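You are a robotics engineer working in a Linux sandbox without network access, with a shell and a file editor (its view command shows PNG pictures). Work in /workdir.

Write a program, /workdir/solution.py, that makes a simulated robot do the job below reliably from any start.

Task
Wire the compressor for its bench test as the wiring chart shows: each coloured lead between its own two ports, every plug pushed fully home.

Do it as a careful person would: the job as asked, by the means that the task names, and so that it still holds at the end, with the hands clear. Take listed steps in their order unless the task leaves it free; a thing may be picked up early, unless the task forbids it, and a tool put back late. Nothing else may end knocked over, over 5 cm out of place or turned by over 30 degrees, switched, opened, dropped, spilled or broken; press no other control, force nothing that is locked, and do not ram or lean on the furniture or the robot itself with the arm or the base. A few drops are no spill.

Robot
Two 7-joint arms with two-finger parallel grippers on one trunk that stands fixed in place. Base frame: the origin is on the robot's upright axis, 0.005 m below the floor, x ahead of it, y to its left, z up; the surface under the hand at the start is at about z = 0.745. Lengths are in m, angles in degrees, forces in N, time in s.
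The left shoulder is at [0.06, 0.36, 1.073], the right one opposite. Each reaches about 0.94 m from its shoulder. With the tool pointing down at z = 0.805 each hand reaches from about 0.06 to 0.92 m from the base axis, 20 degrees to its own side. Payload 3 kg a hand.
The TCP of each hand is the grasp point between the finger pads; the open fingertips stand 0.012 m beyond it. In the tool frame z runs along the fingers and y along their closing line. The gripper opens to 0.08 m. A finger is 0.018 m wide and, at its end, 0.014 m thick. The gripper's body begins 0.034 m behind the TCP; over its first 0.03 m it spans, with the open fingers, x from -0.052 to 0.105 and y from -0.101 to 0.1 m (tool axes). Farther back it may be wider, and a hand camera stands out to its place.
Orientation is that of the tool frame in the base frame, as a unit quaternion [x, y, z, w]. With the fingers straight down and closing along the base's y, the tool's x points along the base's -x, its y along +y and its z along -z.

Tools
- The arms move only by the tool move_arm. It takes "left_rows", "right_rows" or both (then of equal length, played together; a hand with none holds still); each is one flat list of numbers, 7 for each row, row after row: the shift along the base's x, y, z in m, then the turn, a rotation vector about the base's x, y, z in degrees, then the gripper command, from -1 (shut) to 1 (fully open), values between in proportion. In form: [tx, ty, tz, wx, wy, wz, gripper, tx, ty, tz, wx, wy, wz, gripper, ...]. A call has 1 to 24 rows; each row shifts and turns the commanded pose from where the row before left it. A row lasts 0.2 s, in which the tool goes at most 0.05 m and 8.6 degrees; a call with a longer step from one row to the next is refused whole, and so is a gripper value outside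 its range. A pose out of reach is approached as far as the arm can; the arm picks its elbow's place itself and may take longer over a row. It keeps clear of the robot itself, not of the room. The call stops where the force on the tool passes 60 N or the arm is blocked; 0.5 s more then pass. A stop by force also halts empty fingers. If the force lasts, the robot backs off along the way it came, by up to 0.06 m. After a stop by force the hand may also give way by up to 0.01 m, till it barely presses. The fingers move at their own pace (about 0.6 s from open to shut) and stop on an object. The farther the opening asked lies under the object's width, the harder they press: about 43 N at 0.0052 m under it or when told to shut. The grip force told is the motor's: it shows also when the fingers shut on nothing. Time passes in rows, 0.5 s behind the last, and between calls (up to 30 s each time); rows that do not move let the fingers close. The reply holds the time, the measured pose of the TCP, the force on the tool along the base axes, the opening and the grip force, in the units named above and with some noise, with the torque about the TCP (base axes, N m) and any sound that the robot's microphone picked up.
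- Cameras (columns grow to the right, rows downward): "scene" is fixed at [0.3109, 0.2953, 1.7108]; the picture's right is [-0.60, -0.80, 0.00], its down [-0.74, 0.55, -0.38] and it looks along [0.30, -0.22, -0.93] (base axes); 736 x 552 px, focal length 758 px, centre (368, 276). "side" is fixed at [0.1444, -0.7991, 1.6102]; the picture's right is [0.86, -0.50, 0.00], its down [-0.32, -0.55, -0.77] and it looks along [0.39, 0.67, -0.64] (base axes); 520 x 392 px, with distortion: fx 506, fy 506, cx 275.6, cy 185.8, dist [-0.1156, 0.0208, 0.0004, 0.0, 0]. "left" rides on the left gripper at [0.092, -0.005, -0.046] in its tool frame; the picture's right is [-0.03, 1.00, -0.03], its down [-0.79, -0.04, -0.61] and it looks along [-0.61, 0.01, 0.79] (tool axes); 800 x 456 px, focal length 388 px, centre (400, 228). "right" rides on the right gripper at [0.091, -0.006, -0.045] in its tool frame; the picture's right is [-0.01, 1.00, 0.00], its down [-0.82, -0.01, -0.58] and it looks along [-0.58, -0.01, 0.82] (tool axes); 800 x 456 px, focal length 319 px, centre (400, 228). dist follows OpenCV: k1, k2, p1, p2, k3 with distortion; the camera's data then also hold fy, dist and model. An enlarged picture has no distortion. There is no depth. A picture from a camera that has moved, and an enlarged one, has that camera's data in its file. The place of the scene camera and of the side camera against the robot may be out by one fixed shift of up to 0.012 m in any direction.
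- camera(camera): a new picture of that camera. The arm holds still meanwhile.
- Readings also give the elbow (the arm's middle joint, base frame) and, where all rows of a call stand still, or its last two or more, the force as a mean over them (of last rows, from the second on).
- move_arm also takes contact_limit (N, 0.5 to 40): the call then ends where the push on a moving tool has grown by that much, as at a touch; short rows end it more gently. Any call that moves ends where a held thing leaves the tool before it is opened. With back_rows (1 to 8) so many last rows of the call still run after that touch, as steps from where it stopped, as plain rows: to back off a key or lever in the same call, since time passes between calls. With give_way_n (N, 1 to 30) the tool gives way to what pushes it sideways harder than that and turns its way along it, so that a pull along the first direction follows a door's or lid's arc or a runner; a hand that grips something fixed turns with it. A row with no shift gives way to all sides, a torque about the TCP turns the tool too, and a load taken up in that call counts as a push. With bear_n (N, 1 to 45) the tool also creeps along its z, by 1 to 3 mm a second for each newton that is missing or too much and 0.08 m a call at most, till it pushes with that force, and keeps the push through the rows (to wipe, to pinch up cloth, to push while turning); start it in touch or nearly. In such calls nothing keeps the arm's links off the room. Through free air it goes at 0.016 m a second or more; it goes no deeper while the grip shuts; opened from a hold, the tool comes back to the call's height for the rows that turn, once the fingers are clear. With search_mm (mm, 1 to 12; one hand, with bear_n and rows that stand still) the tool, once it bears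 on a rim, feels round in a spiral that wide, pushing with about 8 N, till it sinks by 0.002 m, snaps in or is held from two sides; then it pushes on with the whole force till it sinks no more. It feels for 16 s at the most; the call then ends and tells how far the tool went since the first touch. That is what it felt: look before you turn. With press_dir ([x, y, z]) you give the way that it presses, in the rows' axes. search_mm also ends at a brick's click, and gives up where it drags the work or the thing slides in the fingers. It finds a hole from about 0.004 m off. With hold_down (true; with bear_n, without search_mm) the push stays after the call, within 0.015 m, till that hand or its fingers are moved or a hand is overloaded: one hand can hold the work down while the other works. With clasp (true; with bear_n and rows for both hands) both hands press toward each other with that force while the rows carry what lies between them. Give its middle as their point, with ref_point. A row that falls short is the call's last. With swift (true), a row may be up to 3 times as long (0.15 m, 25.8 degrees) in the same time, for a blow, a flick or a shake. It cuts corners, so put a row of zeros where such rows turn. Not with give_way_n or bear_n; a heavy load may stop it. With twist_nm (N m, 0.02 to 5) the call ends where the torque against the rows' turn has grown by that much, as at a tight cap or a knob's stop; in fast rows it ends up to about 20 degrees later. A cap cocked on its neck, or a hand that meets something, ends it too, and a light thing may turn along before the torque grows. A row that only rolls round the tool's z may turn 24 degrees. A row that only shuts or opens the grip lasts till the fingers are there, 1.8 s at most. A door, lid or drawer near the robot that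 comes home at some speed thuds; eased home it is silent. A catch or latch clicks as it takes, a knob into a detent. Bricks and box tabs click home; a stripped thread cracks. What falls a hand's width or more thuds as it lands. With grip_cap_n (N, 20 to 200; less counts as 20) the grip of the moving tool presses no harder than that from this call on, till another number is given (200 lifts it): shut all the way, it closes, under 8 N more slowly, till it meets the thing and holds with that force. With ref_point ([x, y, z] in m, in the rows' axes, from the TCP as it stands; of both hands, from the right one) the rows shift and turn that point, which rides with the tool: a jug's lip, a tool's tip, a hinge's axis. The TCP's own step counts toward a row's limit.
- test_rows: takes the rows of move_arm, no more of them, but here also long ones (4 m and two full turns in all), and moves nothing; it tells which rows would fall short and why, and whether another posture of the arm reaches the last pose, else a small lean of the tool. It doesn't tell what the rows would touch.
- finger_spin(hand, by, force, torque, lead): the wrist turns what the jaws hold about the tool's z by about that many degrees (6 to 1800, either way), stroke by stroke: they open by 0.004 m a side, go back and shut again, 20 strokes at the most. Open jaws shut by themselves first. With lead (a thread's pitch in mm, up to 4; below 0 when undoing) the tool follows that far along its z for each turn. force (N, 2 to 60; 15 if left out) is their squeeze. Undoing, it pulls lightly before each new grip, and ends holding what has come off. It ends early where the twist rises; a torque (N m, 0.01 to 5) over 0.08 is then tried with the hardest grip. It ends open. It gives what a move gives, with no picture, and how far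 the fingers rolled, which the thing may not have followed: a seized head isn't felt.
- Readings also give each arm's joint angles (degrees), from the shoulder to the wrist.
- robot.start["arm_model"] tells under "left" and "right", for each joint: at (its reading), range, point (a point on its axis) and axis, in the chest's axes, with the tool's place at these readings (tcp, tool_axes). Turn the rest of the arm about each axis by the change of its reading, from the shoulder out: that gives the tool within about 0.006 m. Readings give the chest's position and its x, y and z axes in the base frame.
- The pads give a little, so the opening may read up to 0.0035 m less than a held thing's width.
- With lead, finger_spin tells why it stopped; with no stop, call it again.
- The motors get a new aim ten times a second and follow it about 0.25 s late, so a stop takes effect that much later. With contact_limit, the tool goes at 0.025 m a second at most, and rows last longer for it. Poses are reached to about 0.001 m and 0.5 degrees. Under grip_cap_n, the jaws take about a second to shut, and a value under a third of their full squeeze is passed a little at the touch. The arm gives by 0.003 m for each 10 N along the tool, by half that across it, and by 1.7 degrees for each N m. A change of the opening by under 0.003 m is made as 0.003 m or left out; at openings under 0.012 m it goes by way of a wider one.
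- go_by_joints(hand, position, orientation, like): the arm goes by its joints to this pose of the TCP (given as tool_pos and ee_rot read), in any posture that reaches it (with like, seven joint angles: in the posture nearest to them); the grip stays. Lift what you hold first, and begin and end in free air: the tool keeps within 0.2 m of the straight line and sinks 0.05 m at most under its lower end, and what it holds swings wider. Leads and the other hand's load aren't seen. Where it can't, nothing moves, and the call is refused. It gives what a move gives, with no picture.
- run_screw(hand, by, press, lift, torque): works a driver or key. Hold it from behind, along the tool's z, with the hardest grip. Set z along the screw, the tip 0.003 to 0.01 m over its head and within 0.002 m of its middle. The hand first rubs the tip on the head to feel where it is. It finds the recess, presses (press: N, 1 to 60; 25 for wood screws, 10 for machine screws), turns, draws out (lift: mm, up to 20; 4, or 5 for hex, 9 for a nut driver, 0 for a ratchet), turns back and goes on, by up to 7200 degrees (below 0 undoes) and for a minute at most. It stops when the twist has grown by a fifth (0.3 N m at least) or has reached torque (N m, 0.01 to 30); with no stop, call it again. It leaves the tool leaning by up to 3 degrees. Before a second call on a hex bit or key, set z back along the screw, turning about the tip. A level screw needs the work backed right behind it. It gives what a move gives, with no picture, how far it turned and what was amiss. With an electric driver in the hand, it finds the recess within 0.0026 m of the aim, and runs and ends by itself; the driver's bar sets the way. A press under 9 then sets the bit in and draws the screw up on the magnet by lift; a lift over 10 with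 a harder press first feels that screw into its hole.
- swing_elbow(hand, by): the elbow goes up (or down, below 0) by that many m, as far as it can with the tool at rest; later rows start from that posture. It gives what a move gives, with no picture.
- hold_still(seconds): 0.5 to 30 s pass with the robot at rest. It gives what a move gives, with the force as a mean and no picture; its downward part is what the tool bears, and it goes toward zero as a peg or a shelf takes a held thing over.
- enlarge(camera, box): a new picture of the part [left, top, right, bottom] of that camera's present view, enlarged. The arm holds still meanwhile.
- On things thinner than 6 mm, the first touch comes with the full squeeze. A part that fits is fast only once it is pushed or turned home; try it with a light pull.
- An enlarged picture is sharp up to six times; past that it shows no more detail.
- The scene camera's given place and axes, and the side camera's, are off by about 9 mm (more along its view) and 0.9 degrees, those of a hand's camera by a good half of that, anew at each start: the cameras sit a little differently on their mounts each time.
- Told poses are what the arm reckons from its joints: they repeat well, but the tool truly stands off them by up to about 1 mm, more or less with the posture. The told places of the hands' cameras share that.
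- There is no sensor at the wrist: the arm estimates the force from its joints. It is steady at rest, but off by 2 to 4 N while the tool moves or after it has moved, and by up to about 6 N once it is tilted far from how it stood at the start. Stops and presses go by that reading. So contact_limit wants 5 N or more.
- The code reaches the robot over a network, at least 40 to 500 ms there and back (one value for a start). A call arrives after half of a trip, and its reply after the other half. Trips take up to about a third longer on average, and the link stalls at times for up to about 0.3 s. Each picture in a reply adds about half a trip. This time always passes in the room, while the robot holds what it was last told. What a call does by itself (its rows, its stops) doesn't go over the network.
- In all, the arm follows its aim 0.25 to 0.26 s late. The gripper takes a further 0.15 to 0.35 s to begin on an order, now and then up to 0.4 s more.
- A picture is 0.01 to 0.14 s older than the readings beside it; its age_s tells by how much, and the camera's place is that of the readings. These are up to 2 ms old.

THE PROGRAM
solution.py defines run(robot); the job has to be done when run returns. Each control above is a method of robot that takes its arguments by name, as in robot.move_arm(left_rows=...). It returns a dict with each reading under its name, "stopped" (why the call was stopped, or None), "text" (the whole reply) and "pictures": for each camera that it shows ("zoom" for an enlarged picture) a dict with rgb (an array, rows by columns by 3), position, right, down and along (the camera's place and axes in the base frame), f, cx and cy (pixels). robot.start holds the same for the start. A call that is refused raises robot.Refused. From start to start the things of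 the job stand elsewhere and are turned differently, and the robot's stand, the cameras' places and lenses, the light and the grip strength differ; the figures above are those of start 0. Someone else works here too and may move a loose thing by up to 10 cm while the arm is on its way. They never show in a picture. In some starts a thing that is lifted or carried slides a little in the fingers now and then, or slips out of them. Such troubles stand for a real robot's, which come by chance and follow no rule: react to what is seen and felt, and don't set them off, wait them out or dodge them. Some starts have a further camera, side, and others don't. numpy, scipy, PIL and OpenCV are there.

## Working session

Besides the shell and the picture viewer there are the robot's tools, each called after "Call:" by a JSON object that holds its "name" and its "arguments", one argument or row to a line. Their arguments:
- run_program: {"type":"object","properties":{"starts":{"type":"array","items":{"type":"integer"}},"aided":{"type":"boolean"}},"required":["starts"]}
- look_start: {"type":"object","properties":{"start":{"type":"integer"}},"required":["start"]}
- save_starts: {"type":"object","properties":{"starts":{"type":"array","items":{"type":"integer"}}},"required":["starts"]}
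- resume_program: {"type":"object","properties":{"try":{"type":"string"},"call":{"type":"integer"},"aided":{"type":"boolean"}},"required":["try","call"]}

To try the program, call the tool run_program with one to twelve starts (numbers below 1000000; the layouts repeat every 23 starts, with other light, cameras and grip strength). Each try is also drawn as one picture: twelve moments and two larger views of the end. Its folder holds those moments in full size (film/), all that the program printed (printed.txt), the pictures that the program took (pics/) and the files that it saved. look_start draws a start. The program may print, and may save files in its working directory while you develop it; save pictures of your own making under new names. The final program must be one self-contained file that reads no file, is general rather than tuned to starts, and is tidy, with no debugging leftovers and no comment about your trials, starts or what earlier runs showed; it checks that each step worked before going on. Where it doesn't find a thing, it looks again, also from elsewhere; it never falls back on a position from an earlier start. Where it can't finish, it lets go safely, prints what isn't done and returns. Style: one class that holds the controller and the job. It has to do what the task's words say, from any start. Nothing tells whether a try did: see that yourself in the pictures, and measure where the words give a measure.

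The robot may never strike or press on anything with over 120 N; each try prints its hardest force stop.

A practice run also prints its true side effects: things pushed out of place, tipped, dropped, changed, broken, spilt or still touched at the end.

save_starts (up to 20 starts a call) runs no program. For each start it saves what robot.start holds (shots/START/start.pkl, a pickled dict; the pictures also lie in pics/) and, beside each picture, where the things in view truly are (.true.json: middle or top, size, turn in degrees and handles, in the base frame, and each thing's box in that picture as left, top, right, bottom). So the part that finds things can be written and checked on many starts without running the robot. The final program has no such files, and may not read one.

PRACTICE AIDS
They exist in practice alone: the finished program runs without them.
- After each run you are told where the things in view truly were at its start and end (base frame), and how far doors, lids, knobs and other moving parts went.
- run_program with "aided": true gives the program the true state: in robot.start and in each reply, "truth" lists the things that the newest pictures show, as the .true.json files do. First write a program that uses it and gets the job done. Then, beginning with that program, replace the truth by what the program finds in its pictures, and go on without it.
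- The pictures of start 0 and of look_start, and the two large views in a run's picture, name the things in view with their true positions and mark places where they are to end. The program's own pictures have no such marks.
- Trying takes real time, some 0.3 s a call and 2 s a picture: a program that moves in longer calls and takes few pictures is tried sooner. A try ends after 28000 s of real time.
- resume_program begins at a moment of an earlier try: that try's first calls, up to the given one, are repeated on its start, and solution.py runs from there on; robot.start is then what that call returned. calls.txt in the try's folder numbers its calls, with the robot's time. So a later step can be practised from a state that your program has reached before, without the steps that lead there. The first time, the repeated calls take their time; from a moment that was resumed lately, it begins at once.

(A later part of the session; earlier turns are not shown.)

```bash
cd /workdir && cat src/o_act.py; cat devwrap.py devrun.py; cat ed.py
```

```text
    # Handling the leads

    def close_up(self, hand, place, height=MAP_HEIGHT):
        """A map of what lies around a place at some height, from a hand that is close by."""
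        view, drop = self.look(hand), (height - MAP_HEIGHT) * UP
        view = varied(view, position=view.position - drop, fingers=view.fingers - drop)
        top = table_map(view, place - 0.09, place + 0.09, self.ports)
        crop(top, *self.area)
        return top

    def go_down(self, grasp, pose, slack):
        """Lowers the open fingers gently to a pose; they may meet something up to slack above it."""
        above = raised(pose, pose[2] + 0.035)
        self.opening[grasp.hand] = grasp.opening
        self.move({grasp.hand: raised(above, self.pose(grasp.hand)[2])}, rest=3)
        self.move({grasp.hand: above})
        self.check_pose(grasp.hand, above)
        self.move({grasp.hand: pose}, step=0.004, contact_limit=8)
        if self.pose(grasp.hand)[2] > pose[2] + slack:
            raise Hindered(f"something is in the way of the fingers at the {grasp.colour} lead")

    def pick(self, grasp, slack):
        """Looks at a grasp from close by, corrects it and makes it."""
        hand = grasp.hand
        self.summon(hand, raised(grasp_pose(grasp), TRAVEL_HEIGHT))
        self.move({hand: raised(grasp_pose(grasp), HOVER)}, rest=1)
        top = self.close_up(hand, grasp.place)
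        if grasp.on_plug:
            found = [(plug.place, plug.heading) for plug in find_plugs(top, grasp.colour)]
        else:
            found = cord_near(top, grasp)
        found = [(place, nearest_turn(heading, grasp.heading)) for place, heading in found
                 if norm(place - grasp.place) < 0.014 and abs(nearest_turn(heading - grasp.heading)) < 20]
        if not found:
            raise Hindered(f"the {grasp.colour} lead is no longer where it was")
        grasp.place, grasp.heading = found[0]
        self.go_down(grasp, grasp_pose(grasp), slack)
        self.grip(hand, 0)
        self.check_hold(grasp)

    def holds(self, grasp):
        least, greatest = (0.009, 0.0155) if grasp.on_plug else (0.0008, 0.006)
        return self.opening[grasp.hand] == 0 and least < self.reading[grasp.hand + "_gripper_width"] < greatest

    def check_hold(self, grasp):
        if not self.holds(grasp):
            raise Hindered(f"the {grasp.colour} lead is not in the fingers")

    def carry(self, grasp, goal):
        """Moves what is held, never pulling hard on its cord."""
        caught = self.move({grasp.hand: goal}, contact_limit=12)
        self.check_hold(grasp)
        if caught:
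            raise Hindered(f"the {grasp.colour} lead is caught")

    def let_go(self, hand, wary=False):
        """Opens the fingers a little and lifts the hand; a wary lift is slow and high, in case a cord hangs on."""
        self.grip(hand, max(self.opening[hand], 0.018))
        pose = self.pose(hand)
        if not wary:
            self.move({hand: np.array([min(pose[0], -0.05), pose[1], TRAVEL_HEIGHT, *pose[3:]])}, step=0.02)
            return
        for _ in range(3):
            if not self.move({hand: raised(pose, max(pose[2], 0.28))}, contact_limit=10):
                return
            self.move({hand: raised(pose, max(self.pose(hand)[2] - 0.03, HOVER))}, contact_limit=10)
            self.grip(hand, FULL_OPENING)

    def shift(self, grasp, end, pose):
        """Takes a lead and puts it down at another pose."""
        self.shifts[end.colour] += 1
        self.pick(grasp, 0.0045 if grasp.on_plug else 0.002)
        self.laid -= {end.port, end.other.port} if grasp.behind > end.length / 2 else {end.port}
        self.carry(grasp, raised(grasp_pose(grasp), CARRY_HEIGHT))
        self.carry(grasp, raised(pose, 0.05))
        self.move({grasp.hand: raised(pose, pose[2] + 0.001)}, step=0.004, contact_limit=8)
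        if grasp.behind == 0 and norm(pose[:2] - self.lane_place(end)) < 0.1:
            self.laid.add(end.port)
        self.let_go(grasp.hand)

    def rake(self, grasp):
        """Goes down with shut fingers right before the boxes and pushes the cord that lies there outward."""
        pose = grasp_pose(grasp)
        self.shifts[grasp.colour] += 1
        self.summon(grasp.hand, raised(pose, TRAVEL_HEIGHT))
        self.go_down(grasp, pose, 0.005)
        self.move({grasp.hand: np.array([-0.15, *pose[1:]])}, contact_limit=15)
        self.nudge(grasp.hand, (0.004, 0, 0.004))
        self.move({grasp.hand: raised(self.pose(grasp.hand), TRAVEL_HEIGHT)}, step=0.02)

    def plug_in(self, grasp, end):
        """Takes a plug, brings it to its port and pushes it home."""
        hand, home = grasp.hand, self.port_pose(end.port, grasp)
        self.pick(grasp, 0.002)
        self.laid.discard(end.port)
        home[2] = self.ports[end.port, 2] + self.pose(hand)[2] - self.reading[hand + "_gripper_width"] / 2
        far, nearer, near = (home - [PIN_LENGTH + gap, 0, 0, 0, 0, 0] for gap in (0.013, 0.008, 0.003))
        for goal in (raised(grasp_pose(grasp), CARRY_HEIGHT), raised(far, CARRY_HEIGHT), far):
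            self.carry(grasp, goal)
        self.check_pose(hand, far)
        self.snapped = False
        self.doubtful.add(end.port)
        for goal in (nearer, near):
            self.move({hand: goal}, step=0.003, rest=1)
        unloaded = self.force(hand)
        self.robot.note('near', ((self.pose(hand) - near)[:3] * 1000).round(1), unloaded)
        self.move({hand: np.array([home[0], *self.pose(hand)[1:]])}, step=0.002, contact_limit=8)
        touch = self.pose(hand)
        self.robot.note('touch', ((touch - home)[:3] * 1000).round(1), self.force(hand))
        if home[0] - touch[0] > 0.009:
            self.move({hand: touch}, rest=3, bear_n=12, search_mm=6, press_dir=self.frame()[:, 0].tolist())
            self.robot.note('searched', ((self.pose(hand) - home)[:3] * 1000).round(1), self.force(hand))
            if self.pose(hand)[0] < touch[0] + 0.002:
                raise Hindered(f"the {grasp.colour} plug did not find its port")
        self.push(hand, unloaded)
        self.robot.note('pushed', end.port, hand, grasp.turn, self.snapped, ((self.pose(hand) - home)[:3] * 1000).round(1), self.force(hand))
        if not self.snapped and home[0] - self.pose(hand)[0] > 0.007:
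            raise Hindered(f"the {grasp.colour} plug did not go in")
        self.let_go(hand)

    def push(self, hand, unloaded):
        """Pushes a plug on in small steps, giving way to the sides, till it snaps in; then eases off."""
        for _ in range(20):
            force = self.force(hand)
            if self.snapped or norm(force) > 51:
                break
            self.nudge(hand, (0.002 if norm(force) < 40 else 0.001, *0.0001 * (force - unloaded)[1:]))
        self.nudge(hand, (0.0003, 0.0001, 0.0001) * (self.force(hand) - unloaded))

    def seat_gap(self, port):
        """How far the plug in a port stands out, seen from close by; None if no view shows a plug there."""
        seat = self.ports[port, :2] - (GRIP_BACK, 0)
        hand = "left" if port < len(self.ports) / 2 else "right"
        for x, y in ((-0.12, 0), (-0.15, 0.05), (-0.10, -0.05)):
            self.summon(hand, np.array([x, seat[1] + y, TRAVEL_HEIGHT, 0, 24, 0]))
            for plug in find_plugs(self.close_up(hand, seat, self.ports[port, 2]), self.colours[port]):
                self.robot.note('seat', port, ((seat - plug.place) * 1000).round(1), plug.heading, round(plug.score, 2))
                if np.all(np.abs(seat - plug.place) < (0.014, 0.005)) and abs(nearest_turn(plug.heading)) < 20:
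                    return seat[0] - plug.place[0]
        return None

    def press_home(self, port, gap):
        """Shuts the fingers behind the barrel of a plug that stands out and pushes it in."""
        self.grasp = grasp = self.port_grasps(port, place=self.ports[port, :2], opening=0.018)[0]
        pose = self.port_pose(port, grasp) - [gap + 0.025, 0, 0, 0, 0, 0]
        self.summon(grasp.hand, raised(pose, TRAVEL_HEIGHT))
        self.go_down(grasp, pose, 0.003)
        self.grip(grasp.hand, 0.004)
        self.snapped = False
        self.push(grasp.hand, self.force(grasp.hand))
        self.let_go(grasp.hand)

    def check_seat(self, port):
        """Looks whether a port has its plug, and presses that home if it stands out."""
        gap = self.seat_gap(port)
        self.doubtful.discard(port)
        self.gaps.pop(port, None)
        for presses_left in (2, 1, 0):
            if gap is not None:
                self.gaps[port] = gap
                if gap > HOME_GAP and presses_left:
                    self.press_home(port, gap)
                    gap = self.seat_gap(port)

    def recover(self):
        """After a step has failed: puts back what the hand still holds and lifts the hand clear."""
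        grasp, self.grasp = self.grasp, None
        if grasp is None:
            return
        self.failures.append(grasp)
        hand, start = grasp.hand, grasp_pose(grasp)
        pose = self.pose(hand)
        if self.holds(grasp) and norm(pose[:3] - start[:3]) > 0.01:
            if self.doubtful:
                pose[0] = -GRIP_BACK - PIN_LENGTH - 0.013
                self.move({hand: pose}, contact_limit=40)
                pose[2] = CARRY_HEIGHT
            for goal in (pose, raised(start, pose[2]), start):
                if self.move({hand: goal}, contact_limit=10):
                    self.move({hand: raised(self.pose(hand), start[2])}, step=0.004, contact_limit=8)
                    break
        self.let_go(hand, wary=True)

    # The job

    def advance(self):
        """Does the next step; returns False if none is left."""
        self.grasp = None
        if self.doubtful:
            self.check_seat(min(self.doubtful))
            return True
        for place in SURVEY_PLACES if len(self.gaps) < len(self.ports) else ():
            step = self.next_step(self.survey(place))
            if step:
                action, self.grasp, *details = step
                self.inspected = False
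                action(self.grasp, *details)
                return True
        if not self.inspected:
            self.doubtful, self.inspected = set(self.gaps), True
        return bool(self.doubtful)

    def wire(self):
        self.find_ports()
        self.colours = self.read_chart()
        self.calibrate()
        self.feel_table()
        for _ in range(110):
            try:
                if not self.advance():
                    break
            except Hindered as trouble:
                print(f"Trying again, as {trouble}.")
                self.robot.note('TROUBLE', trouble)
                self.recover()
        for hand in HANDS:
            self.travel(hand, self.mirrored(hand, PARKING))


import pickle, time
np.set_printoptions(precision=4, suppress=True, linewidth=200)
class Logged:
    def __init__(s, robot):
        s.r = robot; s.start = robot.start; s.Refused = robot.Refused; s.n = 0; s.f = open('calls.log', 'w')
    def note(s, *a):
        print('##', *a, file=s.f); s.f.flush()
    def __getattr__(s, name):
        fn = getattr(s.r, name)
        def call(**k):
            try: r = fn(**k)
            except s.Refused as e:
                s.note('REFUSED', name, str(e)[:200]); raise
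            s.n += 1
            opts = {a: b for a, b in k.items() if not a.endswith('_rows') and a not in ('position', 'orientation', 'like', 'press_dir', 'hand')}
            txt = ''
            for h in ('left', 'right'):
                if (h + '_rows' in k or k.get('hand') == h) and h + '_tool_pos' in r:
                    txt += ' %s n%d p%s F%s w%.4f q%s el%.2f' % (h[0], len(k.get(h + '_rows', [])) // 7, r[h + '_tool_pos'], r[h + '_ft_force'], r[h + '_gripper_width'], [int(q) for q in r[h + '_joint angles']], r[h + '_elbow'][1])
            extra = {a: b for a, b in r.items() if not a.startswith(('left_', 'right_', 'chest')) and 'joints allow' not in a and b and a not in ('text', 'truth', 'pictures', 'clock')}
            if name == 'test_rows': extra = r['text'][:200]
            print(s.n, r.get('clock'), name, opts or '', txt, extra or '', file=s.f); s.f.flush()
            return r
        return call
PAL = np.array([(130,70,30),(0,0,0),(40,80,255),(255,0,0),(255,230,0),(0,170,0),(255,255,255),(255,140,80),(185,185,170),(165,165,150),(110,110,130)],'u1')
MAXSTEPS = 45
class Dev(Wiring):
    count = 0
    def find_lead(s, top, colour):
        ends = Wiring.find_lead(s, top, colour); s._ends += ends; return ends
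    def next_step(s, top):
        import gzip
        s._ends = []; s.count += 1
        state = {k: v for k, v in vars(s).items() if k not in ('robot', 'reading')}
        pickle.dump((state, top.labels, top.places[0, 0], s.robot.n), gzip.open('state%02d.pkl' % s.count, 'wb'))
        t = time.process_time(); step = Wiring.next_step(s, top) if s.count <= MAXSTEPS else None
        im = np.ascontiguousarray(PAL[top.labels][::-1, ::-1]); hi = top.places[-1, -1]
        px = lambda p: tuple(((hi - p[:2])[::-1] * 1000).round().astype(int).tolist())
        for port in s.gaps: cv2.circle(im, px(s.ports[port] + (.015, 0, 0)), 5, (0, 255, 0) if s.gaps[port] < HOME_GAP else (255, 0, 0), -1)
        for e in s._ends:
            if e.heading is None: cv2.circle(im, px(e.place), 12, (255, 0, 255), 1)
            else: cv2.line(im, px(spread(e.place, e.heading, .02, 0)), px(spread(e.place, e.heading, .036, 0)), (255, 0, 255), 2)
        txt = '%d none' % s.count
        if step:
            act, g, *rest = step
            aim = rest[1] if len(rest) == 2 else s.ports[rest[0].port] if rest else np.array([-.15, g.place[1]])
            txt = '%d %s %s %s %s' % (s.count, act.__name__, g.colour, g.hand, 'plug' if g.on_plug else 'cord')
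            r = g.opening / 2 + .014
            cv2.polylines(im, [np.array([px(q) for q in spread(g.place, g.heading, np.array([-.01, .01, .01, -.01]), np.array([r, r, -r, -r]))])], True, (0, 255, 255), 2)
            cv2.arrowedLine(im, px(g.place), px(aim), (0, 255, 255), 2, tipLength=.05)
            s.robot.note('STEP', txt, 'at', g.place.round(3), 'hd %.0f turn %d lean %d roll %d behind %.2f' % (g.heading, g.turn, g.lean, g.roll, getattr(g, 'behind', 0)), '->', rest[0].port if rest else '', np.round(aim[:2], 3), 'cpu %.1f' % (time.process_time() - t))
        cv2.putText(im, txt, (200, 30), 0, 1.1, (255, 255, 255), 2)
        cv2.imwrite('map%02d.png' % s.count, im[..., ::-1])
        return step
    def pick(s, g, slack):
        p, h = g.place.copy(), g.heading
        try: return Wiring.pick(s, g, slack)
        finally: s.robot.note('refit', ((g.place - p) * 1000).round(1), round(g.heading - h, 1), 'miss', ((s.pose(g.hand) - grasp_pose(g))[:3] * 1000).round(1), 'w', s.reading[g.hand + '_gripper_width'])
def run(robot):
    w = Dev(Logged(robot))
    try: w.wire()
    finally:
        w.robot.note('END home', sum(g < HOME_GAP for g in w.gaps.values()), 'steps', w.count, 'fails', len(w.failures), 'origin', w.origin, round(w.yaw, 1), 'port z', None if w.ports is None else w.ports[:, 2].mean().round(4))
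def sub(path, old, new):
    s=open(path).read(); assert s.count(old)==1,(path,old,s.count(old)); open(path,'w').write(s.replace(old,new))
def between(path, a, b, new):
    s=open(path).read(); i=s.index(a); j=s.index(b,i) if b else len(s); open(path,'w').write(s[:i]+new+s[j:])
A,B,C,D,E,M,N,O=['/workdir/src/'+f+'.py' for f in 'a_head b_ports c_chart d_map e_hand m_control n_plan o_act'.split()]
```

```bash
cd /workdir && cat src/m_control.py src/d_map.py
```

```text
class Hindered(Exception):
    """A step did not work out."""


class Wiring:
    """The controller and the job.

    A pose is x, y, z and the three angles of tool_axes. Until the ports are found, poses and views are in the base
    frame; from then on in the bench frame: x into the boxes' faces, y to the left from the first port, z up from
    the table.
    """

    def __init__(self, robot):
        self.robot = robot
        self.reading = robot.start
        self.origin, self.yaw = np.zeros(3), 0.0
        self.heading = {hand: 180.0 * side for hand, side in HANDS.items()}
        self.opening = dict.fromkeys(HANDS, FULL_OPENING)
        self.mounts = dict.fromkeys(HANDS, np.zeros(7))
        self.ports = self.colours = self.area = self.grasp = None
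        self.snapped = self.inspected = False
        self.gaps, self.doubtful = {}, set()
        self.lanes, self.laid = {}, set()
        self.shifts = dict.fromkeys(INKS, 0)
        self.failures = []
        self.zoom_boxes = {}

    # Controller

    def frame(self):
        return Rotation.from_euler("z", self.yaw, degrees=True).as_matrix()

    def pose(self, hand):
        """The measured pose, its heading counted on from the last one asked for."""
        flipped = Rotation.from_quat(self.reading[hand + "_ee_rot"]) * Rotation.from_euler("x", np.pi)
        heading, roll, lean = flipped.as_euler("ZXY", degrees=True)
        place = (self.reading[hand + "_tool_pos"] - self.origin) @ self.frame()
        return np.array([*place, nearest_turn(heading - self.yaw, self.heading[hand]), -lean, roll])

    def rows(self, hand, poses):
        """The rows that lead through these poses."""
        frame, grip = self.frame(), 2 * self.opening[hand] / FULL_OPENING - 1
        return [[*frame @ (b[:3] - a[:3]),
                 *frame @ Rotation.from_matrix(tool_axes(b[3:]) @ tool_axes(a[3:]).T).as_rotvec(degrees=True), grip]
                for a, b in zip(poses, poses[1:])]

    def move(self, goals, step=0.045, rest=0, **limits):
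        """Moves hands straight to their goals and rests for some rows; returns whether a given limit ended it."""
        starts = {hand: self.pose(hand) for hand in goals}
        ways = np.array([goals[hand] - starts[hand] for hand in goals])
        count = int(max(norm(ways[:, :3]).max() / step, norm(ways[:, 3:]).max() / 7)) + 1
        poses = {hand: np.array([*np.linspace(starts[hand], goal, count + 1), *[goal] * rest])
                 for hand, goal in goals.items()}
        for first in range(0, count + rest, 24):
            part = {hand: poses[hand][first:first + 25] for hand in goals}
            rows = {hand + "_rows": np.ravel(self.rows(hand, part[hand])).tolist() for hand in goals}
            self.reading = self.robot.move_arm(**rows, **limits)
            self.heading.update({hand: part[hand][-1, 3] for hand in goals})
            self.snapped |= "snap" in str(self.reading.get("heard"))
            if self.reading["stopped"]:
                if limits:
                    return True
                raise Hindered(self.reading["stopped"])
        return False

    def check_pose(self, hand, goal):
        miss = self.pose(hand) - goal
        if norm(miss[:3]) > 0.004 or norm(miss[3:]) > 4:
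            raise Hindered(f"the {hand} hand fell short")

    def nudge(self, hand, shift):
        self.move({hand: self.pose(hand) + [*shift, 0, 0, 0]}, rest=1)

    def travel(self, hand, goal):
        """Takes an empty hand to a pose well above the table; long ways go by the joints, which rights the elbow."""
        start, side = self.pose(hand), HANDS[hand]
        if norm(goal[:3] - start[:3]) > 0.2 or norm(goal[3:] - start[3:]) > 60:
            first, last = (np.array([*np.clip(pose[:3], (-1, self.ports[-1, 1], TRAVEL_HEIGHT), (-0.06, 0.05, 1)),
                                     *pose[3:]]) for pose in (start, goal))
            self.glide(hand, first)
            bearing = heading_of(last[:2] - self.shoulder(hand)[:2])
            like = [12 - side * (bearing + self.yaw), 15, -12, 125, 0, 45, side * (last[3] - bearing) - 180]
            try:
                self.reading = self.robot.go_by_joints(
                    hand=hand, position=(self.origin + self.frame() @ last[:3]).tolist(), like=np.array(like).tolist(),
                    orientation=Rotation.from_matrix(self.frame() @ tool_axes(last[3:])).as_quat().tolist())
                self.heading[hand] = bearing + side * (self.reading[hand + "_joint angles"][6] + 180)
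            except self.robot.Refused:
                self.glide(hand, last)
        self.glide(hand, goal)

    def glide(self, hand, goal):
        """Moves a hand straight to a pose, unless it is there already."""
        miss = self.pose(hand) - goal
        if norm(miss[:3]) > 0.008 or norm(miss[3:]) > 2:
            self.move({hand: goal}, rest=1)

    def summon(self, hand, goal):
        """Parks the other hand and takes this one to a pose."""
        other, = set(HANDS) - {hand}
        self.travel(other, self.mirrored(other, PARKING))
        self.travel(hand, goal)

    def grip(self, hand, opening):
        """Drives the fingers to an opening; returns the width at which they stand."""
        self.opening[hand] = opening
        self.move({hand: self.pose(hand)}, rest=1)
        return self.reading[hand + "_gripper_width"]

    def force(self, hand):
        return self.reading[hand + "_ft_force"] @ self.frame()

    def shoulder(self, hand):
        point = np.add(self.robot.start["chest position"], self.robot.start["arm_model"][hand]["point"][0])
        return (point - self.origin) @ self.frame()

    def stretch(self, hand, pose):
        """How far from the shoulder the wrist has to be for a pose."""
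        pointing = tool_axes(pose[3:])[:, 2]
        span = pose[:3] - 0.207 * pointing - self.shoulder(hand)
        return np.hypot(span @ pointing, norm(np.cross(span, pointing)) - 0.088)

    def headings(self, hand, place, margin):
        """The least and the greatest heading that the wrist's last joint allows above a place."""
        middle = heading_of(place[:2] - self.shoulder(hand)[:2]) + 135 * HANDS[hand]
        return middle - 164 + margin, middle + 164 - margin

    def reaches(self, hand, pose):
        least, greatest = self.headings(hand, pose, 10)
        return (least < pose[3] < greatest and WRIST_REACH[0] < self.stretch(hand, pose) < WRIST_REACH[1]
                and self.mirrored(hand, pose)[1] > -0.45)

    def look(self, hand, box=None):
        """A view from a hand's camera, enlarged if a box is given."""
        if box is None:
            picture = self.robot.camera(camera=hand)["pictures"][hand]
        else:
            picture = self.robot.enlarge(camera=hand, box=box)["pictures"]["zoom"]
        rgb = np.asarray(picture["rgb"], np.float32)
        view = Record(hand=hand, rgb=rgb, grey=cv2.cvtColor(rgb, cv2.COLOR_RGB2GRAY), f=picture["f"],
                      centre=np.array([picture["cx"], picture["cy"]]) - 0.5,
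                      position=(picture["position"] - self.origin) @ self.frame(),
                      axes=self.frame().T @ np.column_stack([picture["right"], picture["down"], picture["along"]]),
                      fingers=placed(finger_outlines(self.reading[hand + "_gripper_width"], 0.003), self.pose(hand)))
        return remount(view, self.mounts[hand])

    def mirrored(self, hand, pose):
        """A pose of the left hand as it is, or its mirror image about the middle of the ports for the right hand."""
        x, y, z, heading, lean, roll = pose
        return np.array(pose if hand == "left" else (x, self.ports[-1, 1] - y, z, -heading, lean, -roll), float)

    # Getting to know the bench

    def find_ports(self):
        """Finds the row of ports roughly and makes the bench frame from it."""
        for x, left_y, right_y in PORT_SEARCH:
            self.move({"left": np.array([x, left_y, TABLE_GUESS + 0.21, 180, -5, 0]),
                       "right": np.array([x, right_y, TABLE_GUESS + 0.21, -180, -5, 0])}, rest=2)
            left, right = (port_row(self.look(hand)) for hand in HANDS)
            ports = np.vstack([left[:sum(BOXES[:2])], right[-sum(BOXES[2:]):]])
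            if in_box_pattern(-ports[:, 1]):
                return self.settle_frame(ports)
        raise Hindered("the ports were not found")

    def settle_frame(self, ports):
        """Moves the frame to the ports, which are given in the present frame."""
        ports = self.origin + ports @ self.frame().T
        self.yaw = heading_of(ports[0] - ports[-1]) - 90
        self.origin = np.array([*ports[0, :2], ports[:, 2].mean() - PORT_HEIGHT])
        self.ports = (ports - self.origin) @ self.frame()

    def calibrate(self):
        """Looks at the ports from many sides, to learn their exact places and how the cameras sit on the hands."""
        views = []
        for shift in (0, 0.03, -0.03):
            for hand in HANDS:
                for pose in CALIBRATION_POSES:
                    self.summon(hand, self.mirrored(hand, np.add(pose, [0, shift, 0, 0, 0, 0])))
                    views.append(self.look(hand))
            mounts, ports, sightings = adjust(views, self.ports)
            if sightings.min() >= 3:
                self.mounts = mounts
                return self.settle_frame(ports)
        raise Hindered("the ports could not be measured")

    def read_chart(self):
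        """The colour that each port is to get."""
        for shift, hand in itertools.product((0, -0.08, 0.08), HANDS):
            self.summon(hand, self.mirrored(hand, (-0.12, -0.13 + shift, 0.36, 180, -25, 0)))
            colours = chart_colours(self.look(hand))
            if colours:
                return colours
        raise Hindered("the wiring chart could not be read")

    def feel_table(self):
        """Touches the bare table with each hand and moves the frame's origin to its height."""
        top = self.survey(SURVEY_PLACES[0])
        room = room_around(top, INKS)
        heights = []
        for hand in HANDS:
            pose = self.mirrored(hand, (-0.3, -0.1, 0.03, 90, 20, 0))
            cost = norm(top.places - pose[:2]) + 20 * np.maximum(0.05 - room, 0) + ~self.open_ground(top.places)
            pose[:2] = top.places.reshape(-1, 2)[cost.argmin()]
            self.opening[hand] = 0.02
            self.summon(hand, raised(pose, TRAVEL_HEIGHT))
            self.move({hand: pose})
            if not self.move({hand: raised(pose, 0)}, step=0.002, contact_limit=7):
                raise Hindered("the table is not where the ports suggest")
            heights.append(placed(finger_outlines(self.opening[hand]), self.pose(hand))[..., 2].min())
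            self.move({hand: raised(pose, TRAVEL_HEIGHT)})
        self.robot.note('table', np.round(heights, 4))
        self.origin = self.origin + np.mean(heights) * UP
        self.ports = self.ports - np.mean(heights) * UP

    def survey(self, place):
        """A map of the table in front of the ports, from above with both hands' cameras."""
        self.opening = dict.fromkeys(HANDS, FULL_OPENING)
        low, high = np.array([-0.48, self.ports[-1, 1] - 0.2]), np.array([0.05, 0.26])
        lower = min(HANDS, key=lambda hand: self.pose(hand)[2])
        self.travel(lower, self.mirrored(lower, (*place, 0, SURVEY_STRIPS[0][0], 0)))
        tops = []
        for lean, *strip in SURVEY_STRIPS:
            self.move({hand: self.mirrored(hand, (*place, 0, lean, 0)) for hand in HANDS}, rest=2)
            for hand in HANDS:
                if (hand, place, lean) not in self.zoom_boxes:
                    whole = self.look(hand)
                    corners = [self.mirrored(hand, (x, y, 0, 0, 0, 0))[:3] for x in strip for y in (-0.31, high[1])]
                    pixels = np.clip(project(whole, np.array(corners)), 0, whole.grey.shape[::-1]).astype(int)
                    self.zoom_boxes[hand, place, lean] = pixels.min(axis=0).tolist() + pixels.max(axis=0).tolist()
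                tops.append(table_map(self.look(hand, self.zoom_boxes[hand, place, lean]), low, high, self.ports))
        top = merge_maps(tops)
        self.area = free_area(top, self.ports)
        crop(top, *self.area)
        return top


def disc(diameter):
    return cv2.getStructuringElement(cv2.MORPH_ELLIPSE, (diameter, diameter))


def thick(mask, diameter):
    """The parts of a mask that a disc of so many cells fits into."""
    return cv2.morphologyEx(mask.astype(np.uint8), cv2.MORPH_OPEN, disc(diameter)) > 0


def grown(mask, diameter):
    return cv2.dilate(mask.astype(np.uint8), disc(diameter)) > 0


def cast(view, points):
    """Where raised points appear on a view's map."""
    sight = points - view.position
    return view.position[:2] + sight[..., :2] * (view.position[2] - MAP_HEIGHT) / np.maximum(-sight[..., 2:], 0.005)


def lookup(top, layer, places, order=0):
    """The values of a layer of a map at places on the table."""
    return ndimage.map_coordinates(layer, np.moveaxis((places - top.places[0, 0]) / CELL, -1, 0), order=order,
                                   mode="nearest")


def table_map(view, low, high, ports):
    """The table between two corners as seen from above: each cell's place, tint against the bare table and label."""
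    places = np.moveaxis(np.mgrid[low[0]:high[0]:CELL, low[1]:high[1]:CELL], 0, -1)
    x, y = places[..., 0], places[..., 1]
    pixels = project(view, np.dstack([places, np.full_like(x, MAP_HEIGHT)]))
    blur = max(0.6, 0.4 * CELL * view.f / view.position[2])
    tints = tint(np.log(sample(cv2.GaussianBlur(view.rgb, (0, 0), blur), pixels) + 6))
    beyond_ports = np.maximum(y, ports[-1, 1] - y)
    hidden = (np.isnan(tints[..., 0]) | (x > -0.001) & (beyond_ports < 0.04)).astype(np.uint8)
    for finger in view.fingers:
        cells = (cast(view, finger) - low) / CELL
        cv2.fillConvexPoly(hidden, cv2.convexHull(cells[:, ::-1].astype(np.int32)), 1)
    seen = hidden == 0
    tints[~seen] = 0
    middle = seen & (beyond_ports < 0.15)
    ground = np.median(tints[middle], axis=0) if middle.any() else 0
    for tolerance in (0.13, 0.08):
        bare = (~grown(~seen | (norm((tints - ground)[..., :2]) > tolerance), 3)).astype(np.float32)[..., None]
        sums = cv2.GaussianBlur(np.dstack([tints * bare, bare]), (0, 0), 12)
        ground = (sums[..., :3] + 1e-3 * ground) / (sums[..., 3:] + 1e-3)
    tints = (tints - ground) * seen[..., None]
    known = np.array(list(TINTS.values()), np.float32)
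    labels = np.argmax(tints @ known.T - norm(known) ** 2 / 2, axis=2).astype(np.uint8)
    # The blurred rim of a vivid cord passes through the tint of a dull one.
    for vivid, dull in (("red", "brown"), ("blue", "black"), ("blue", "metal")):
        labels[grown(labels == LABEL[vivid], 3) & (labels == LABEL[dull])] = LABEL[vivid]
    # A narrow gap within one colour is glare.
    for colour in INKS:
        labels[~thick(labels != LABEL[colour], 7) & (labels >= len(INKS))] = LABEL[colour]
    labels[~seen] = LABEL["unseen"]
    return Record(places=places, tints=tints, labels=labels, view=view)


def merge_maps(tops):
    """One map from several of the same area, each cell from the camera most nearly above it."""
    best = np.argmin([norm(top.places - top.view.position[:2]) + 9 * grown(top.labels == LABEL["unseen"], 5)
                      + 9 * (top.labels == LABEL["unseen"]) + 0.002 * i for i, top in enumerate(tops)], axis=0)
    return Record(places=tops[0].places, labels=np.choose(best, [top.labels for top in tops]),
                  tints=np.choose(best[..., None], [top.tints for top in tops]))


def free_area(top, ports):
    """The low and high corner of the free table in front of the ports: up to its edge and to what stands beside it."""
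    x, y = top.places[:, 0, 0], top.places[0, :, 1]
    strange = norm(top.tints) > 0.13
    bulky = thick(strange, 35) | grown(thick(top.labels == LABEL["copper"], 5), 25)
    edges = strange & ~grown(thick(top.labels < len(INKS), 3), 9)
    sides = bulky[x > -0.36].any(axis=0) | (edges.sum(axis=0) > 100)
    right = max(y[sides & (y < ports[-1, 1] - 0.06)], default=y[0])
    left = min(y[sides & (y > 0.06)], default=y[-1])
    front = max(x[(strange[:, (y > right) & (y < left)].mean(axis=1) > 0.6) & (x < -0.36)], default=x[0])
    return np.array([front, right]), np.array([x[-1], left])


def crop(top, low, high):
    """Forgets what a map shows outside two corners."""
    top.labels[np.any((top.places < low + 0.004) | (top.places > high - 0.004), axis=2)] = LABEL["unseen"]


def find_plugs(top, colour):
    """The plugs of a colour on a map, the clearest first: the place to grip each, its pin's heading and a score."""
    own, metal = ((top.labels == LABEL[name]).astype(np.float32) for name in (colour, "metal"))
    bulk, own, metal = (cv2.GaussianBlur(layer, (0, 0), blur) for layer, blur in ((own, 4), (own, 1), (metal, 1)))
    along, across = (grid.ravel() for grid in np.mgrid[-45:14:2, -9:9.1:1.5])
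    radius = np.interp(along, [-45, -39, -30, -28, 0, 0.1], [2, 2.5, 5, 6.6, 6.6, -1])
    shape = np.clip(radius - np.abs(across), -0.6, 1)
    pin = (along > 0) & (np.abs(across) < 2)
    along, across = along * 0.001 + GRIP_BACK, across * 0.001
    plugs = []
    for place in top.places[(bulk > 0.55) & (bulk == cv2.dilate(bulk, np.ones((15, 15))))]:
        heading = 0
        for shifts, turns in ((np.arange(-10, 11, 2.5), np.arange(0, 360, 10)), (np.arange(-3, 4), np.arange(-9, 10, 3)),
                              (np.arange(-3, 4) / 3, np.arange(-3, 4))):
            tries = np.array(list(itertools.product(place[0] + shifts * 0.001, place[1] + shifts * 0.001, heading + turns)))
            points = spread(tries[:, None, :2], tries[:, 2:], along, across)
            scores = lookup(top, own, points, 1) @ shape + lookup(top, metal, points[:, pin], 1).sum(axis=1)
            place, heading = tries[scores.argmax(), :2], tries[scores.argmax(), 2]
        plugs.append(Record(place=place, heading=heading, score=scores.max() / shape[shape > 0].sum()))
    plugs.sort(key=lambda plug: -plug.score)
    return [plug for i, plug in enumerate(plugs)
            if plug.score > 0.5 and all(norm(plug.place - other.place) > 0.012 for other in plugs[:i])]


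def trace_cord(top, colour, start, end):
    """The cord's way between two places, in steps of 2 mm; other cords may hide parts of it."""
    own = cv2.GaussianBlur((top.labels == LABEL[colour]).astype(np.float32), (0, 0), 1.2)
    cover = (top.labels < len(INKS)) | (top.labels == LABEL["unseen"])
    toll = (1 / (0.01 + own ** 2 + 0.07 * cover))[::2, ::2]
    places = top.places[::2, ::2].reshape(-1, 2)
    nodes = np.arange(toll.size).reshape(toll.shape)
    a = np.tile(nodes[:-1, 1:-1].ravel(), 4)
    b = np.concatenate([nodes[:-1, 2:], nodes[1:, :-2], nodes[1:, 1:-1], nodes[1:, 2:]], axis=None)
    graph = sparse.csr_matrix(((toll.flat[a] + toll.flat[b]) * norm(places[a] - places[b]), (a, b)), (toll.size,) * 2)
    first, last = (np.argmin(norm(places - place)) for place in (start, end))
    following = dijkstra(graph, directed=False, indices=last, return_predecessors=True)[1]
    way = [first]
    while way[-1] != last:
        way.append(following[way[-1]])
    way = ndimage.gaussian_filter1d(places[way], 2.5, axis=0, mode="nearest")
    run = np.append(0, np.cumsum(norm(np.diff(way, axis=0))))
    return np.column_stack([np.interp(np.arange(0, run[-1] + 0.002, 0.002), run, part) for part in way.T])


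def cord_end(top, colour, start):
    """The visible place of a cord that lies farthest from start; None if the cord doesn't show."""
    _, pieces, sizes, _ = cv2.connectedComponentsWithStats(thick(top.labels == LABEL[colour], 2).astype(np.uint8))
    places = top.places[(pieces > 0) & (sizes[pieces, cv2.CC_STAT_AREA] > 60)]
    return places[norm(places - start).argmax()] if len(places) else None


def cord_near(top, grasp):
    """The place and heading of the cord right at a grasp, in a list that is empty if the cord doesn't show there."""
    cells = top.places[(top.labels == LABEL[grasp.colour]) & (norm(top.places - grasp.place) < 0.014)]
    if len(cells) < 25:
        return []
    direction = np.linalg.eigh(np.cov(cells.T))[1][:, 1]
    return [(cells.mean(axis=0), heading_of(sign * direction)) for sign in (1, -1)]
```

```bash
cd /workdir && cat dev.py mont.py smoke.py ins.py | head -220; grep '## STEP' runs/011_start24/calls.log | cut -c1-150
```

```text
import json,glob,pickle,cv2,numpy as np
from types import SimpleNamespace as Record
np.set_printoptions(precision=4,suppress=True,linewidth=200)
def load(p):
    j=json.load(open(p[:-4]+'.json')); rgb=cv2.imread(p)[...,::-1].copy()
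    return Record(rgb=rgb,grey=cv2.cvtColor(rgb,cv2.COLOR_RGB2GRAY).astype('f'),position=np.array(j['position']),axes=np.column_stack([j['right'],j['down'],j['along']]),f=j['f'],centre=np.array([j['cx'],j['cy']])-.5,hand='left' if 'left' in p else 'right',path=p)
def views(run):
    L=pickle.load(open(run+'/log.pkl','rb'))
    fs=[f for f in sorted(glob.glob(run+'/pics/*.png')) if '/000_' not in f]
    out=[]
    for f,(tag,h,pose) in zip(fs,L['log']):
        v=load(f); v.tag=tag; v.pose=pose; out.append(v)
    return out,L
def log8(n):
    d=pickle.load(open(f'runs/008_start{n}/log.pkl','rb'))
    for v in d['views']: v.rgb=v.rgb.astype('f'); v.grey=cv2.cvtColor(v.rgb,cv2.COLOR_RGB2GRAY)
    return d
S8=[1, 2, 4, 6, 9, 13, 20, 21, 22, 7, 8, 10]
def grid(ims,out,cols,scale=1):
    h=max(i.shape[0] for i in ims); w=max(i.shape[1] for i in ims); R=-(-len(ims)//cols)
    o=np.zeros((R*h,cols*w,3),'u1')
    for k,i in enumerate(ims):
        i=np.clip(np.nan_to_num(i),0,255).astype('u1'); i=i if i.ndim==3 else np.dstack([i]*3)
        o[k//cols*h:k//cols*h+i.shape[0],k%cols*w:k%cols*w+i.shape[1]]=i
    if scale!=1: o=cv2.resize(o,None,fx=scale,fy=scale,interpolation=cv2.INTER_AREA)
    cv2.imwrite(out,o[...,::-1])
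PAL=np.array([(130,70,30),(0,0,0),(40,80,255),(255,0,0),(255,230,0),(0,170,0),(255,255,255),(255,140,80),(185,185,170),(165,165,150),(110,110,130)],'u1')
def draw(top,plugs=(),paths=()):
    im=np.ascontiguousarray(PAL[top.labels][::-1,::-1]); hi=top.places[-1,-1]
    px=lambda p:tuple(((hi-p)[::-1]*1000).round().astype(int).tolist())
    from sol import spread
    for w in paths:
        for p in w[::4]: cv2.circle(im,px(p),0,(0,255,255),-1)
    for p in plugs:
        c=spread(p.place,p.heading,np.array([-.011,.019,.034,.019,-.011]),np.array([.009,.009,0,-.009,-.009]))
        cv2.polylines(im,[np.array([px(q) for q in c])],True,(255,0,255),1)
    return im
def bench8(n):
    import re
    from sol import Wiring, heading_of
    d=log8(n)
    line=[l for l in open(f'runs/008_start{n}/calls.log') if 'move_arm' in l][-1]
    a,b=[np.array(eval(x)) for x in re.findall(r'p(\[[^\]]*\])',line)]
    w=Wiring(Record(start=pickle.load(open(f'shots/{n}/start.pkl','rb'))))
    w.yaw=heading_of(a-b)-heading_of(d['poses']['left']-d['poses']['right']); w.origin=a-w.frame()@d['poses']['left'][:3]
    w.ports=d['ports']; w.colours=d['col']
    return w,d
def pics_of(run):
    """list of (file, notes following it)"""
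    fs=[f for f in sorted(glob.glob(f'runs/{run}/pics/*.png'),key=lambda f:int(f.split('/')[-1].split('_')[0])) if '/000_' not in f]
    out=[]
    for l in open(f'runs/{run}/calls.log'):
        w=l.split()
        if w[0]!='##' and w[2] in('camera','enlarge'): out.append([None,''])
        elif out and w[0]=='##': out[-1][1]+=l
    if len(out)!=len(fs): print('pics',len(out),len(fs))
    for o,f in zip(out,fs): o[0]=f
    return out
def state(run,k):
    import gzip,sol
    st,labels,corner,n=pickle.load(gzip.open(f'runs/{run}/state{k:02d}.pkl'))
    w=sol.Wiring(Record(start=pickle.load(open('shots/0/start.pkl','rb')))); new=dict(vars(w)); vars(w).update(st)
    for a in new:
        if new[a] is not None and type(new[a])!=type(getattr(w,a)) and isinstance(new[a],(set,dict,list)): setattr(w,a,new[a])
    places=corner+np.moveaxis(np.indices(labels.shape),0,-1)*.001
    return w,Record(places=places,labels=labels)
import sys,cv2,numpy as np
def mont(files,out,cols=2,scale=1.0):
    ims=[cv2.imread(f) if isinstance(f,str) else f for f in files]
    ims=[cv2.resize(i,None,fx=scale,fy=scale,interpolation=cv2.INTER_AREA if scale<1 else cv2.INTER_CUBIC) if scale!=1 else i for i in ims]
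    h=max(i.shape[0] for i in ims); w=max(i.shape[1] for i in ims)
    rows=(len(ims)+cols-1)//cols
    M=np.zeros((rows*h,cols*w,3),np.uint8)
    for k,i in enumerate(ims):
        if i.ndim==2: i=np.dstack([i]*3)
        M[k//cols*h:k//cols*h+i.shape[0],k%cols*w:k%cols*w+i.shape[1]]=i
    cv2.imwrite(out,M)
if __name__=='__main__':
    mont(sys.argv[4:],sys.argv[1],int(sys.argv[2]),float(sys.argv[3]))
"""kinematic mock: catches Python errors only"""
import os,sys,random
sys.path.insert(0,'/workdir')
from dev import *
import solution as S
from solution import *
w0,d=bench8(13); st=w0.robot.start
V=[v for i,v in enumerate(d['views']) if i%3]
for v in V: v.fingers=placed(finger_outlines(.08,.003),d['poses'][v.hand])
TOP=merge_maps([table_map(v,np.array([-.48,w0.ports[-1,1]-.2]),np.array([.05,.26]),w0.ports) for v in V])
fs=[f for f in sorted(glob.glob('runs/008_start13/pics/*.png')) if '/000_' not in f]
PICS=[dict(json.load(open(f[:-4]+'.json')),rgb=cv2.imread(f)[...,::-1]) for f in fs[:3]]
os.makedirs('/tmp/smoke',exist_ok=True); os.chdir('/tmp/smoke'); random.seed(int(sys.argv[1]) if sys.argv[1:] else 0)
class Fake:
    class Refused(Exception): pass
    def __init__(s): s.start=st; s.r={k:v for k,v in st.items() if k not in('pictures','arm_model')}; s.k=0
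    def move_arm(s,**k):
        r=s.r=dict(s.r); r['stopped']=None; r['heard']='snap' if random.random()<.15 else None
        for h in HANDS:
            rows=np.reshape(k.get(h+'_rows',[]),(-1,7)); assert len(rows)<=24
            for row in rows:
                assert norm(row[:3])<=.05 and norm(row[3:6])<=8.6 and abs(row[6])<=1
                r[h+'_tool_pos']=r[h+'_tool_pos']+row[:3]; r[h+'_ee_rot']=(Rotation.from_rotvec(row[3:6],degrees=True)*Rotation.from_quat(r[h+'_ee_rot'])).as_quat()
                r[h+'_gripper_width']=max((row[6]+1)*.04,(.012 if not W.grasp or W.grasp.on_plug else .003)*(random.random()>.02))
            if len(rows) and r[h+'_tool_pos'][2]<w0.origin[2]+.01 and 'contact_limit' in k: r[h+'_tool_pos'][2]=w0.origin[2]+.015; r['stopped']='touch'
        if 'contact_limit' in k and W.grasp and random.random()<.04: r['stopped']='touch'
        return r
    def hold_still(s,seconds): return s.r
    def go_by_joints(s,hand,position,orientation,like):
        json.dumps([position,orientation,like]); r=s.r=dict(s.r); r[hand+'_tool_pos']=np.array(position); r[hand+'_ee_rot']=np.array(orientation); r[hand+'_joint angles']=like; return r
    def camera(s,camera): s.k+=1; return {'pictures':{camera:PICS[min(s.k-1,2)]}}
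    def enlarge(s,camera,box): json.dumps(box); return {'pictures':{'zoom':PICS[0]}}
S.adjust=lambda views,ports:(dict.fromkeys(HANDS,np.zeros(7)),(w0.origin+w0.ports@w0.frame().T-W.origin)@W.frame(),np.full(12,5))
S.chart_colours=lambda v:w0.colours
tm=S.table_map
S.table_map=lambda v,lo,hi,p:None if hi[0]-lo[0]>.3 else tm(v,lo,hi,p)
S.merge_maps=lambda tops:varied(TOP,labels=TOP.labels.copy())
fp=S.find_plugs; cache={}
def find(top,c):
    if top.labels.shape[0]>300:
        if c not in cache: cache[c]=fp(top,c)
        return [varied(p) for p in cache[c]]
    mid=top.places.mean(axis=(0,1))
    return [Record(place=mid-(random.choice([0,0,0,.004]),0),heading=W.grasp.heading if mid[0]<-.03 else 0,score=.9)]
S.find_plugs=find; S.cord_near=lambda top,g:[(g.place,g.heading)]
if sys.argv[2:]:
    Wiring.tidying_step=lambda *a:None; Wiring.fits=lambda *a:True; S.clutter=lambda *a:(0,0,0)
init=Wiring.__init__
def hook(s,r):
    global W; W=s; init(s,r)
Wiring.__init__=hook
try: S.run(Fake())
finally: os.system("grep -e STEP calls.log | cut -d' ' -f4 | sort | uniq -c; grep END calls.log")
import sys,re
for r in sys.argv[1:]:
    print('==',r); cur={}; out=[]; seats={}
    for l in open(f'runs/{r}/calls.log'):
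        if not l.startswith('##'): continue
        w=l.split(); v=[[round(float(x),1) for x in g.split()] for g in re.findall(r'\[([^\]]*)\]',l)] if w[1] in('near','touch','searched','pushed','seat','refit') else None
        if w[1]=='refit': cur={'refit':v}
        elif w[1] in('near','touch','searched'): cur[w[1]]=v
        elif w[1]=='pushed': print('%2s %s%4s %s'%(w[2],w[3][0],w[4],w[5][0]),'near',cur['near'][0][1:],'touch',cur['touch'][0],'S' if 'searched' in cur else ' ','end',v[0],[round(f) for f in v[1]])
        elif w[1]=='seat': seats.setdefault(w[2],[]).append('%.1f/%.0f/%s'%(v[0][0],v[0][1],w[-1][1:]))
    print(' | '.join(k+': '+' '.join(seats[k]) for k in sorted(seats,key=int)))
## STEP 1 shift yellow left plug at [-0.185  0.038] hd 89 turn 0 lean 0 roll 0 behind 0.00 -> 7 [-0.378 -0.098] cpu 1.7
## STEP 2 shift yellow right plug at [-0.195 -0.4  ] hd -110 turn 0 lean 0 roll 0 behind 0.00 -> 11 [-0.378 -0.524] cpu 1.7
## STEP 3 shift green left plug at [-0.231 -0.018] hd 98 turn 0 lean 0 roll 0 behind 0.00 -> 2 [-0.33   0.058] cpu 1.6
## STEP 4 shift green right plug at [-0.182 -0.501] hd -78 turn 0 lean 0 roll 0 behind 0.00 -> 8 [-0.33 -0.53] cpu 1.6
## STEP 5 shift brown left plug at [-0.071  0.007] hd 92 turn 0 lean 0 roll -5 behind 0.00 -> 0 [-0.282  0.076] cpu 1.6
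## STEP 6 shift brown left cord at [-0.174 -0.105] hd -33 turn 0 lean 0 roll 0 behind 0.14 -> 3 [-0.408 -0.35 ] cpu 1.6
## STEP 7 shift brown right plug at [-0.278 -0.295] hd 31 turn 0 lean 0 roll 0 behind 0.00 -> 3 [-0.282 -0.536] cpu 1.5
## STEP 8 shift red left plug at [-0.094 -0.226] hd 97 turn 0 lean 0 roll -5 behind 0.00 -> 6 [-0.24  -0.098] cpu 1.5
## STEP 9 shift red right cord at [-0.127 -0.376] hd -67 turn 0 lean 0 roll 0 behind 0.12 -> 10 [-0.258 -0.422] cpu 1.4
## STEP 10 shift red right plug at [-0.144 -0.453] hd -11 turn 0 lean 0 roll 0 behind 0.00 -> 10 [-0.228 -0.536] cpu 1.6
## STEP 11 shift blue left plug at [-0.153 -0.047] hd 99 turn 0 lean 0 roll 0 behind 0.00 -> 1 [-0.192  0.076] cpu 1.7
## STEP 12 shift blue right plug at [-0.106 -0.374] hd -62 turn 0 lean 0 roll 0 behind 0.00 -> 5 [-0.192 -0.398] cpu 1.6
## STEP 13 plug_in black left plug at [-0.093 -0.062] hd 64 turn 0 lean 30 roll 0 behind 0.00 -> 4 [-0.    -0.203] cpu 1.6
## STEP 14 plug_in black right plug at [-0.107 -0.547] hd -82 turn 0 lean 20 roll 0 behind 0.00 -> 9 [-0.    -0.493] cpu 1.4
## STEP 15 shift blue right cord at [-0.169 -0.181] hd -81 turn 0 lean 0 roll 0 behind 0.22 -> 5 [-0.426 -0.506] cpu 1.5
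## STEP 16 shift blue left cord at [-0.393 -0.396] hd 48 turn 0 lean 0 roll 0 behind 0.09 -> 1 [-0.138  0.076] cpu 1.6
## STEP 17 shift blue left cord at [-0.132  0.054] hd -34 turn 180 lean 0 roll 0 behind 0.06 -> 1 [-0.252  0.076] cpu 1.3
## STEP 18 shift blue left cord at [-0.259 -0.088] hd -29 turn 0 lean 0 roll 0 behind 0.17 -> 5 [-0.414 -0.41 ] cpu 1.2
## STEP 19 plug_in blue left plug at [-0.273 -0.318] hd 18 turn 0 lean 20 roll 0 behind 0.00 -> 5 [ 0.001 -0.289] cpu 1.5
## STEP 20 shift blue left cord at [-0.259 -0.346] hd 151 turn 0 lean 0 roll 0 behind 0.16 -> 1 [-0.126 -0.074] cpu 1.3
## STEP 21 shift blue left cord at [-0.146 -0.058] hd 177 turn 0 lean 0 roll 0 behind 0.07 -> 1 [-0.132  0.046] cpu 1.1
## STEP 22 shift blue left cord at [-0.079  0.023] hd 160 turn 0 lean 0 roll 0 behind 0.05 -> 1 [-0.228 -0.08 ] cpu 1.1
## STEP 23 shift blue left cord at [-0.258 -0.057] hd 16 turn 0 lean 0 roll 0 behind 0.04 -> 1 [-0.126 -0.08 ] cpu 1.1
## STEP 24 shift red right cord at [-0.244 -0.479] hd -90 turn 0 lean 0 roll 0 behind 0.06 -> 10 [-0.138 -0.536] cpu 1.2
## STEP 25 shift red left cord at [-0.125 -0.308] hd 114 turn 0 lean 0 roll 0 behind 0.10 -> 6 [-0.276 -0.02 ] cpu 1.4
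## STEP 26 shift red left cord at [-0.25  -0.032] hd -26 turn 0 lean 0 roll 0 behind 0.07 -> 6 [-0.288 -0.146] cpu 1.2
## STEP 27 plug_in red left plug at [-0.216 -0.108] hd -9 turn 0 lean 20 roll 0 behind 0.00 -> 6 [ 0.    -0.328] cpu 1.1
## STEP 28 shift red right plug at [-0.279 -0.301] hd -99 turn 0 lean 0 roll 0 behind 0.00 -> 10 [-0.216 -0.524] cpu 1.1
## STEP 29 plug_in red right plug at [-0.218 -0.537] hd -82 turn 0 lean 20 roll 0 behind 0.00 -> 10 [-0.    -0.532] cpu 1.2
## STEP 30 shift brown right plug at [-0.261 -0.536] hd -83 turn 0 lean 0 roll 0 behind 0.00 -> 3 [-0.222 -0.536] cpu 1.0
## STEP 31 shift brown right plug at [-0.223 -0.537] hd -87 turn 0 lean 0 roll 0 behind 0.00 -> 3 [-0.282 -0.536] cpu 1.0
## STEP 32 shift brown right plug at [-0.282 -0.537] hd -102 turn 0 lean 0 roll 0 behind 0.00 -> 3 [-0.24  -0.536] cpu 1.1
## STEP 33 shift brown right plug at [-0.24  -0.538] hd -90 turn 0 lean 0 roll 0 behind 0.00 -> 3 [-0.282 -0.536] cpu 1.1
## STEP 34 shift brown right plug at [-0.282 -0.537] hd -102 turn 0 lean 0 roll 0 behind 0.00 -> 3 [-0.24  -0.536] cpu 1.0
## STEP 35 shift brown right plug at [-0.24  -0.536] hd -91 turn 0 lean 0 roll 0 behind 0.00 -> 3 [-0.282 -0.536] cpu 0.9
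## STEP 36 shift brown right plug at [-0.283 -0.537] hd -102 turn 0 lean 0 roll 0 behind 0.00 -> 3 [-0.24  -0.536] cpu 1.0
## STEP 37 plug_in green left plug at [-0.329  0.047] hd 96 turn 0 lean 20 roll 0 behind 0.00 -> 2 [-0.    -0.077] cpu 0.9
## STEP 38 plug_in green right plug at [-0.33  -0.524] hd -100 turn 0 lean 20 roll 0 behind 0.00 -> 8 [-0.    -0.455] cpu 1.1
## STEP 39 plug_in yellow left plug at [-0.382 -0.106] hd 95 turn 0 lean 20 roll 0 behind 0.00 -> 7 [ 0.    -0.366] cpu 0.7
## STEP 40 plug_in yellow right plug at [-0.384 -0.547] hd -129 turn 0 lean 20 roll 0 behind 0.00 -> 11 [-0.   -0.57] cpu 0.8
## STEP 41 plug_in blue left plug at [-0.165 -0.047] hd 206 turn 0 lean 20 roll 0 behind 0.00 -> 1 [-0.    -0.039] cpu 0.5
## STEP 42 plug_in brown left plug at [-0.308 -0.241] hd 145 turn 0 lean 20 roll 0 behind 0.00 -> 0 [0. 0.] cpu 0.2
## STEP 43 shift brown right plug at [-0.198 -0.284] hd -108 turn 0 lean 0 roll 0 behind 0.00 -> 3 [-0.288 -0.164] cpu 0.3
## STEP 44 plug_in brown left plug at [-0.302 -0.172] hd -157 turn 180 lean -8 roll 0 behind 0.00 -> 3 [-0.    -0.164] cpu 0.2
```

```bash
cd /workdir && python3 mont.py v/a.png 3 0.6 runs/011_start24/map{01,02,03,04,05,06,20,21,22,23,24,25}.png; ls -la v/a.png
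```

```text
-rw-r--r-- 1 agent agent 351539 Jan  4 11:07 v/a.png
```

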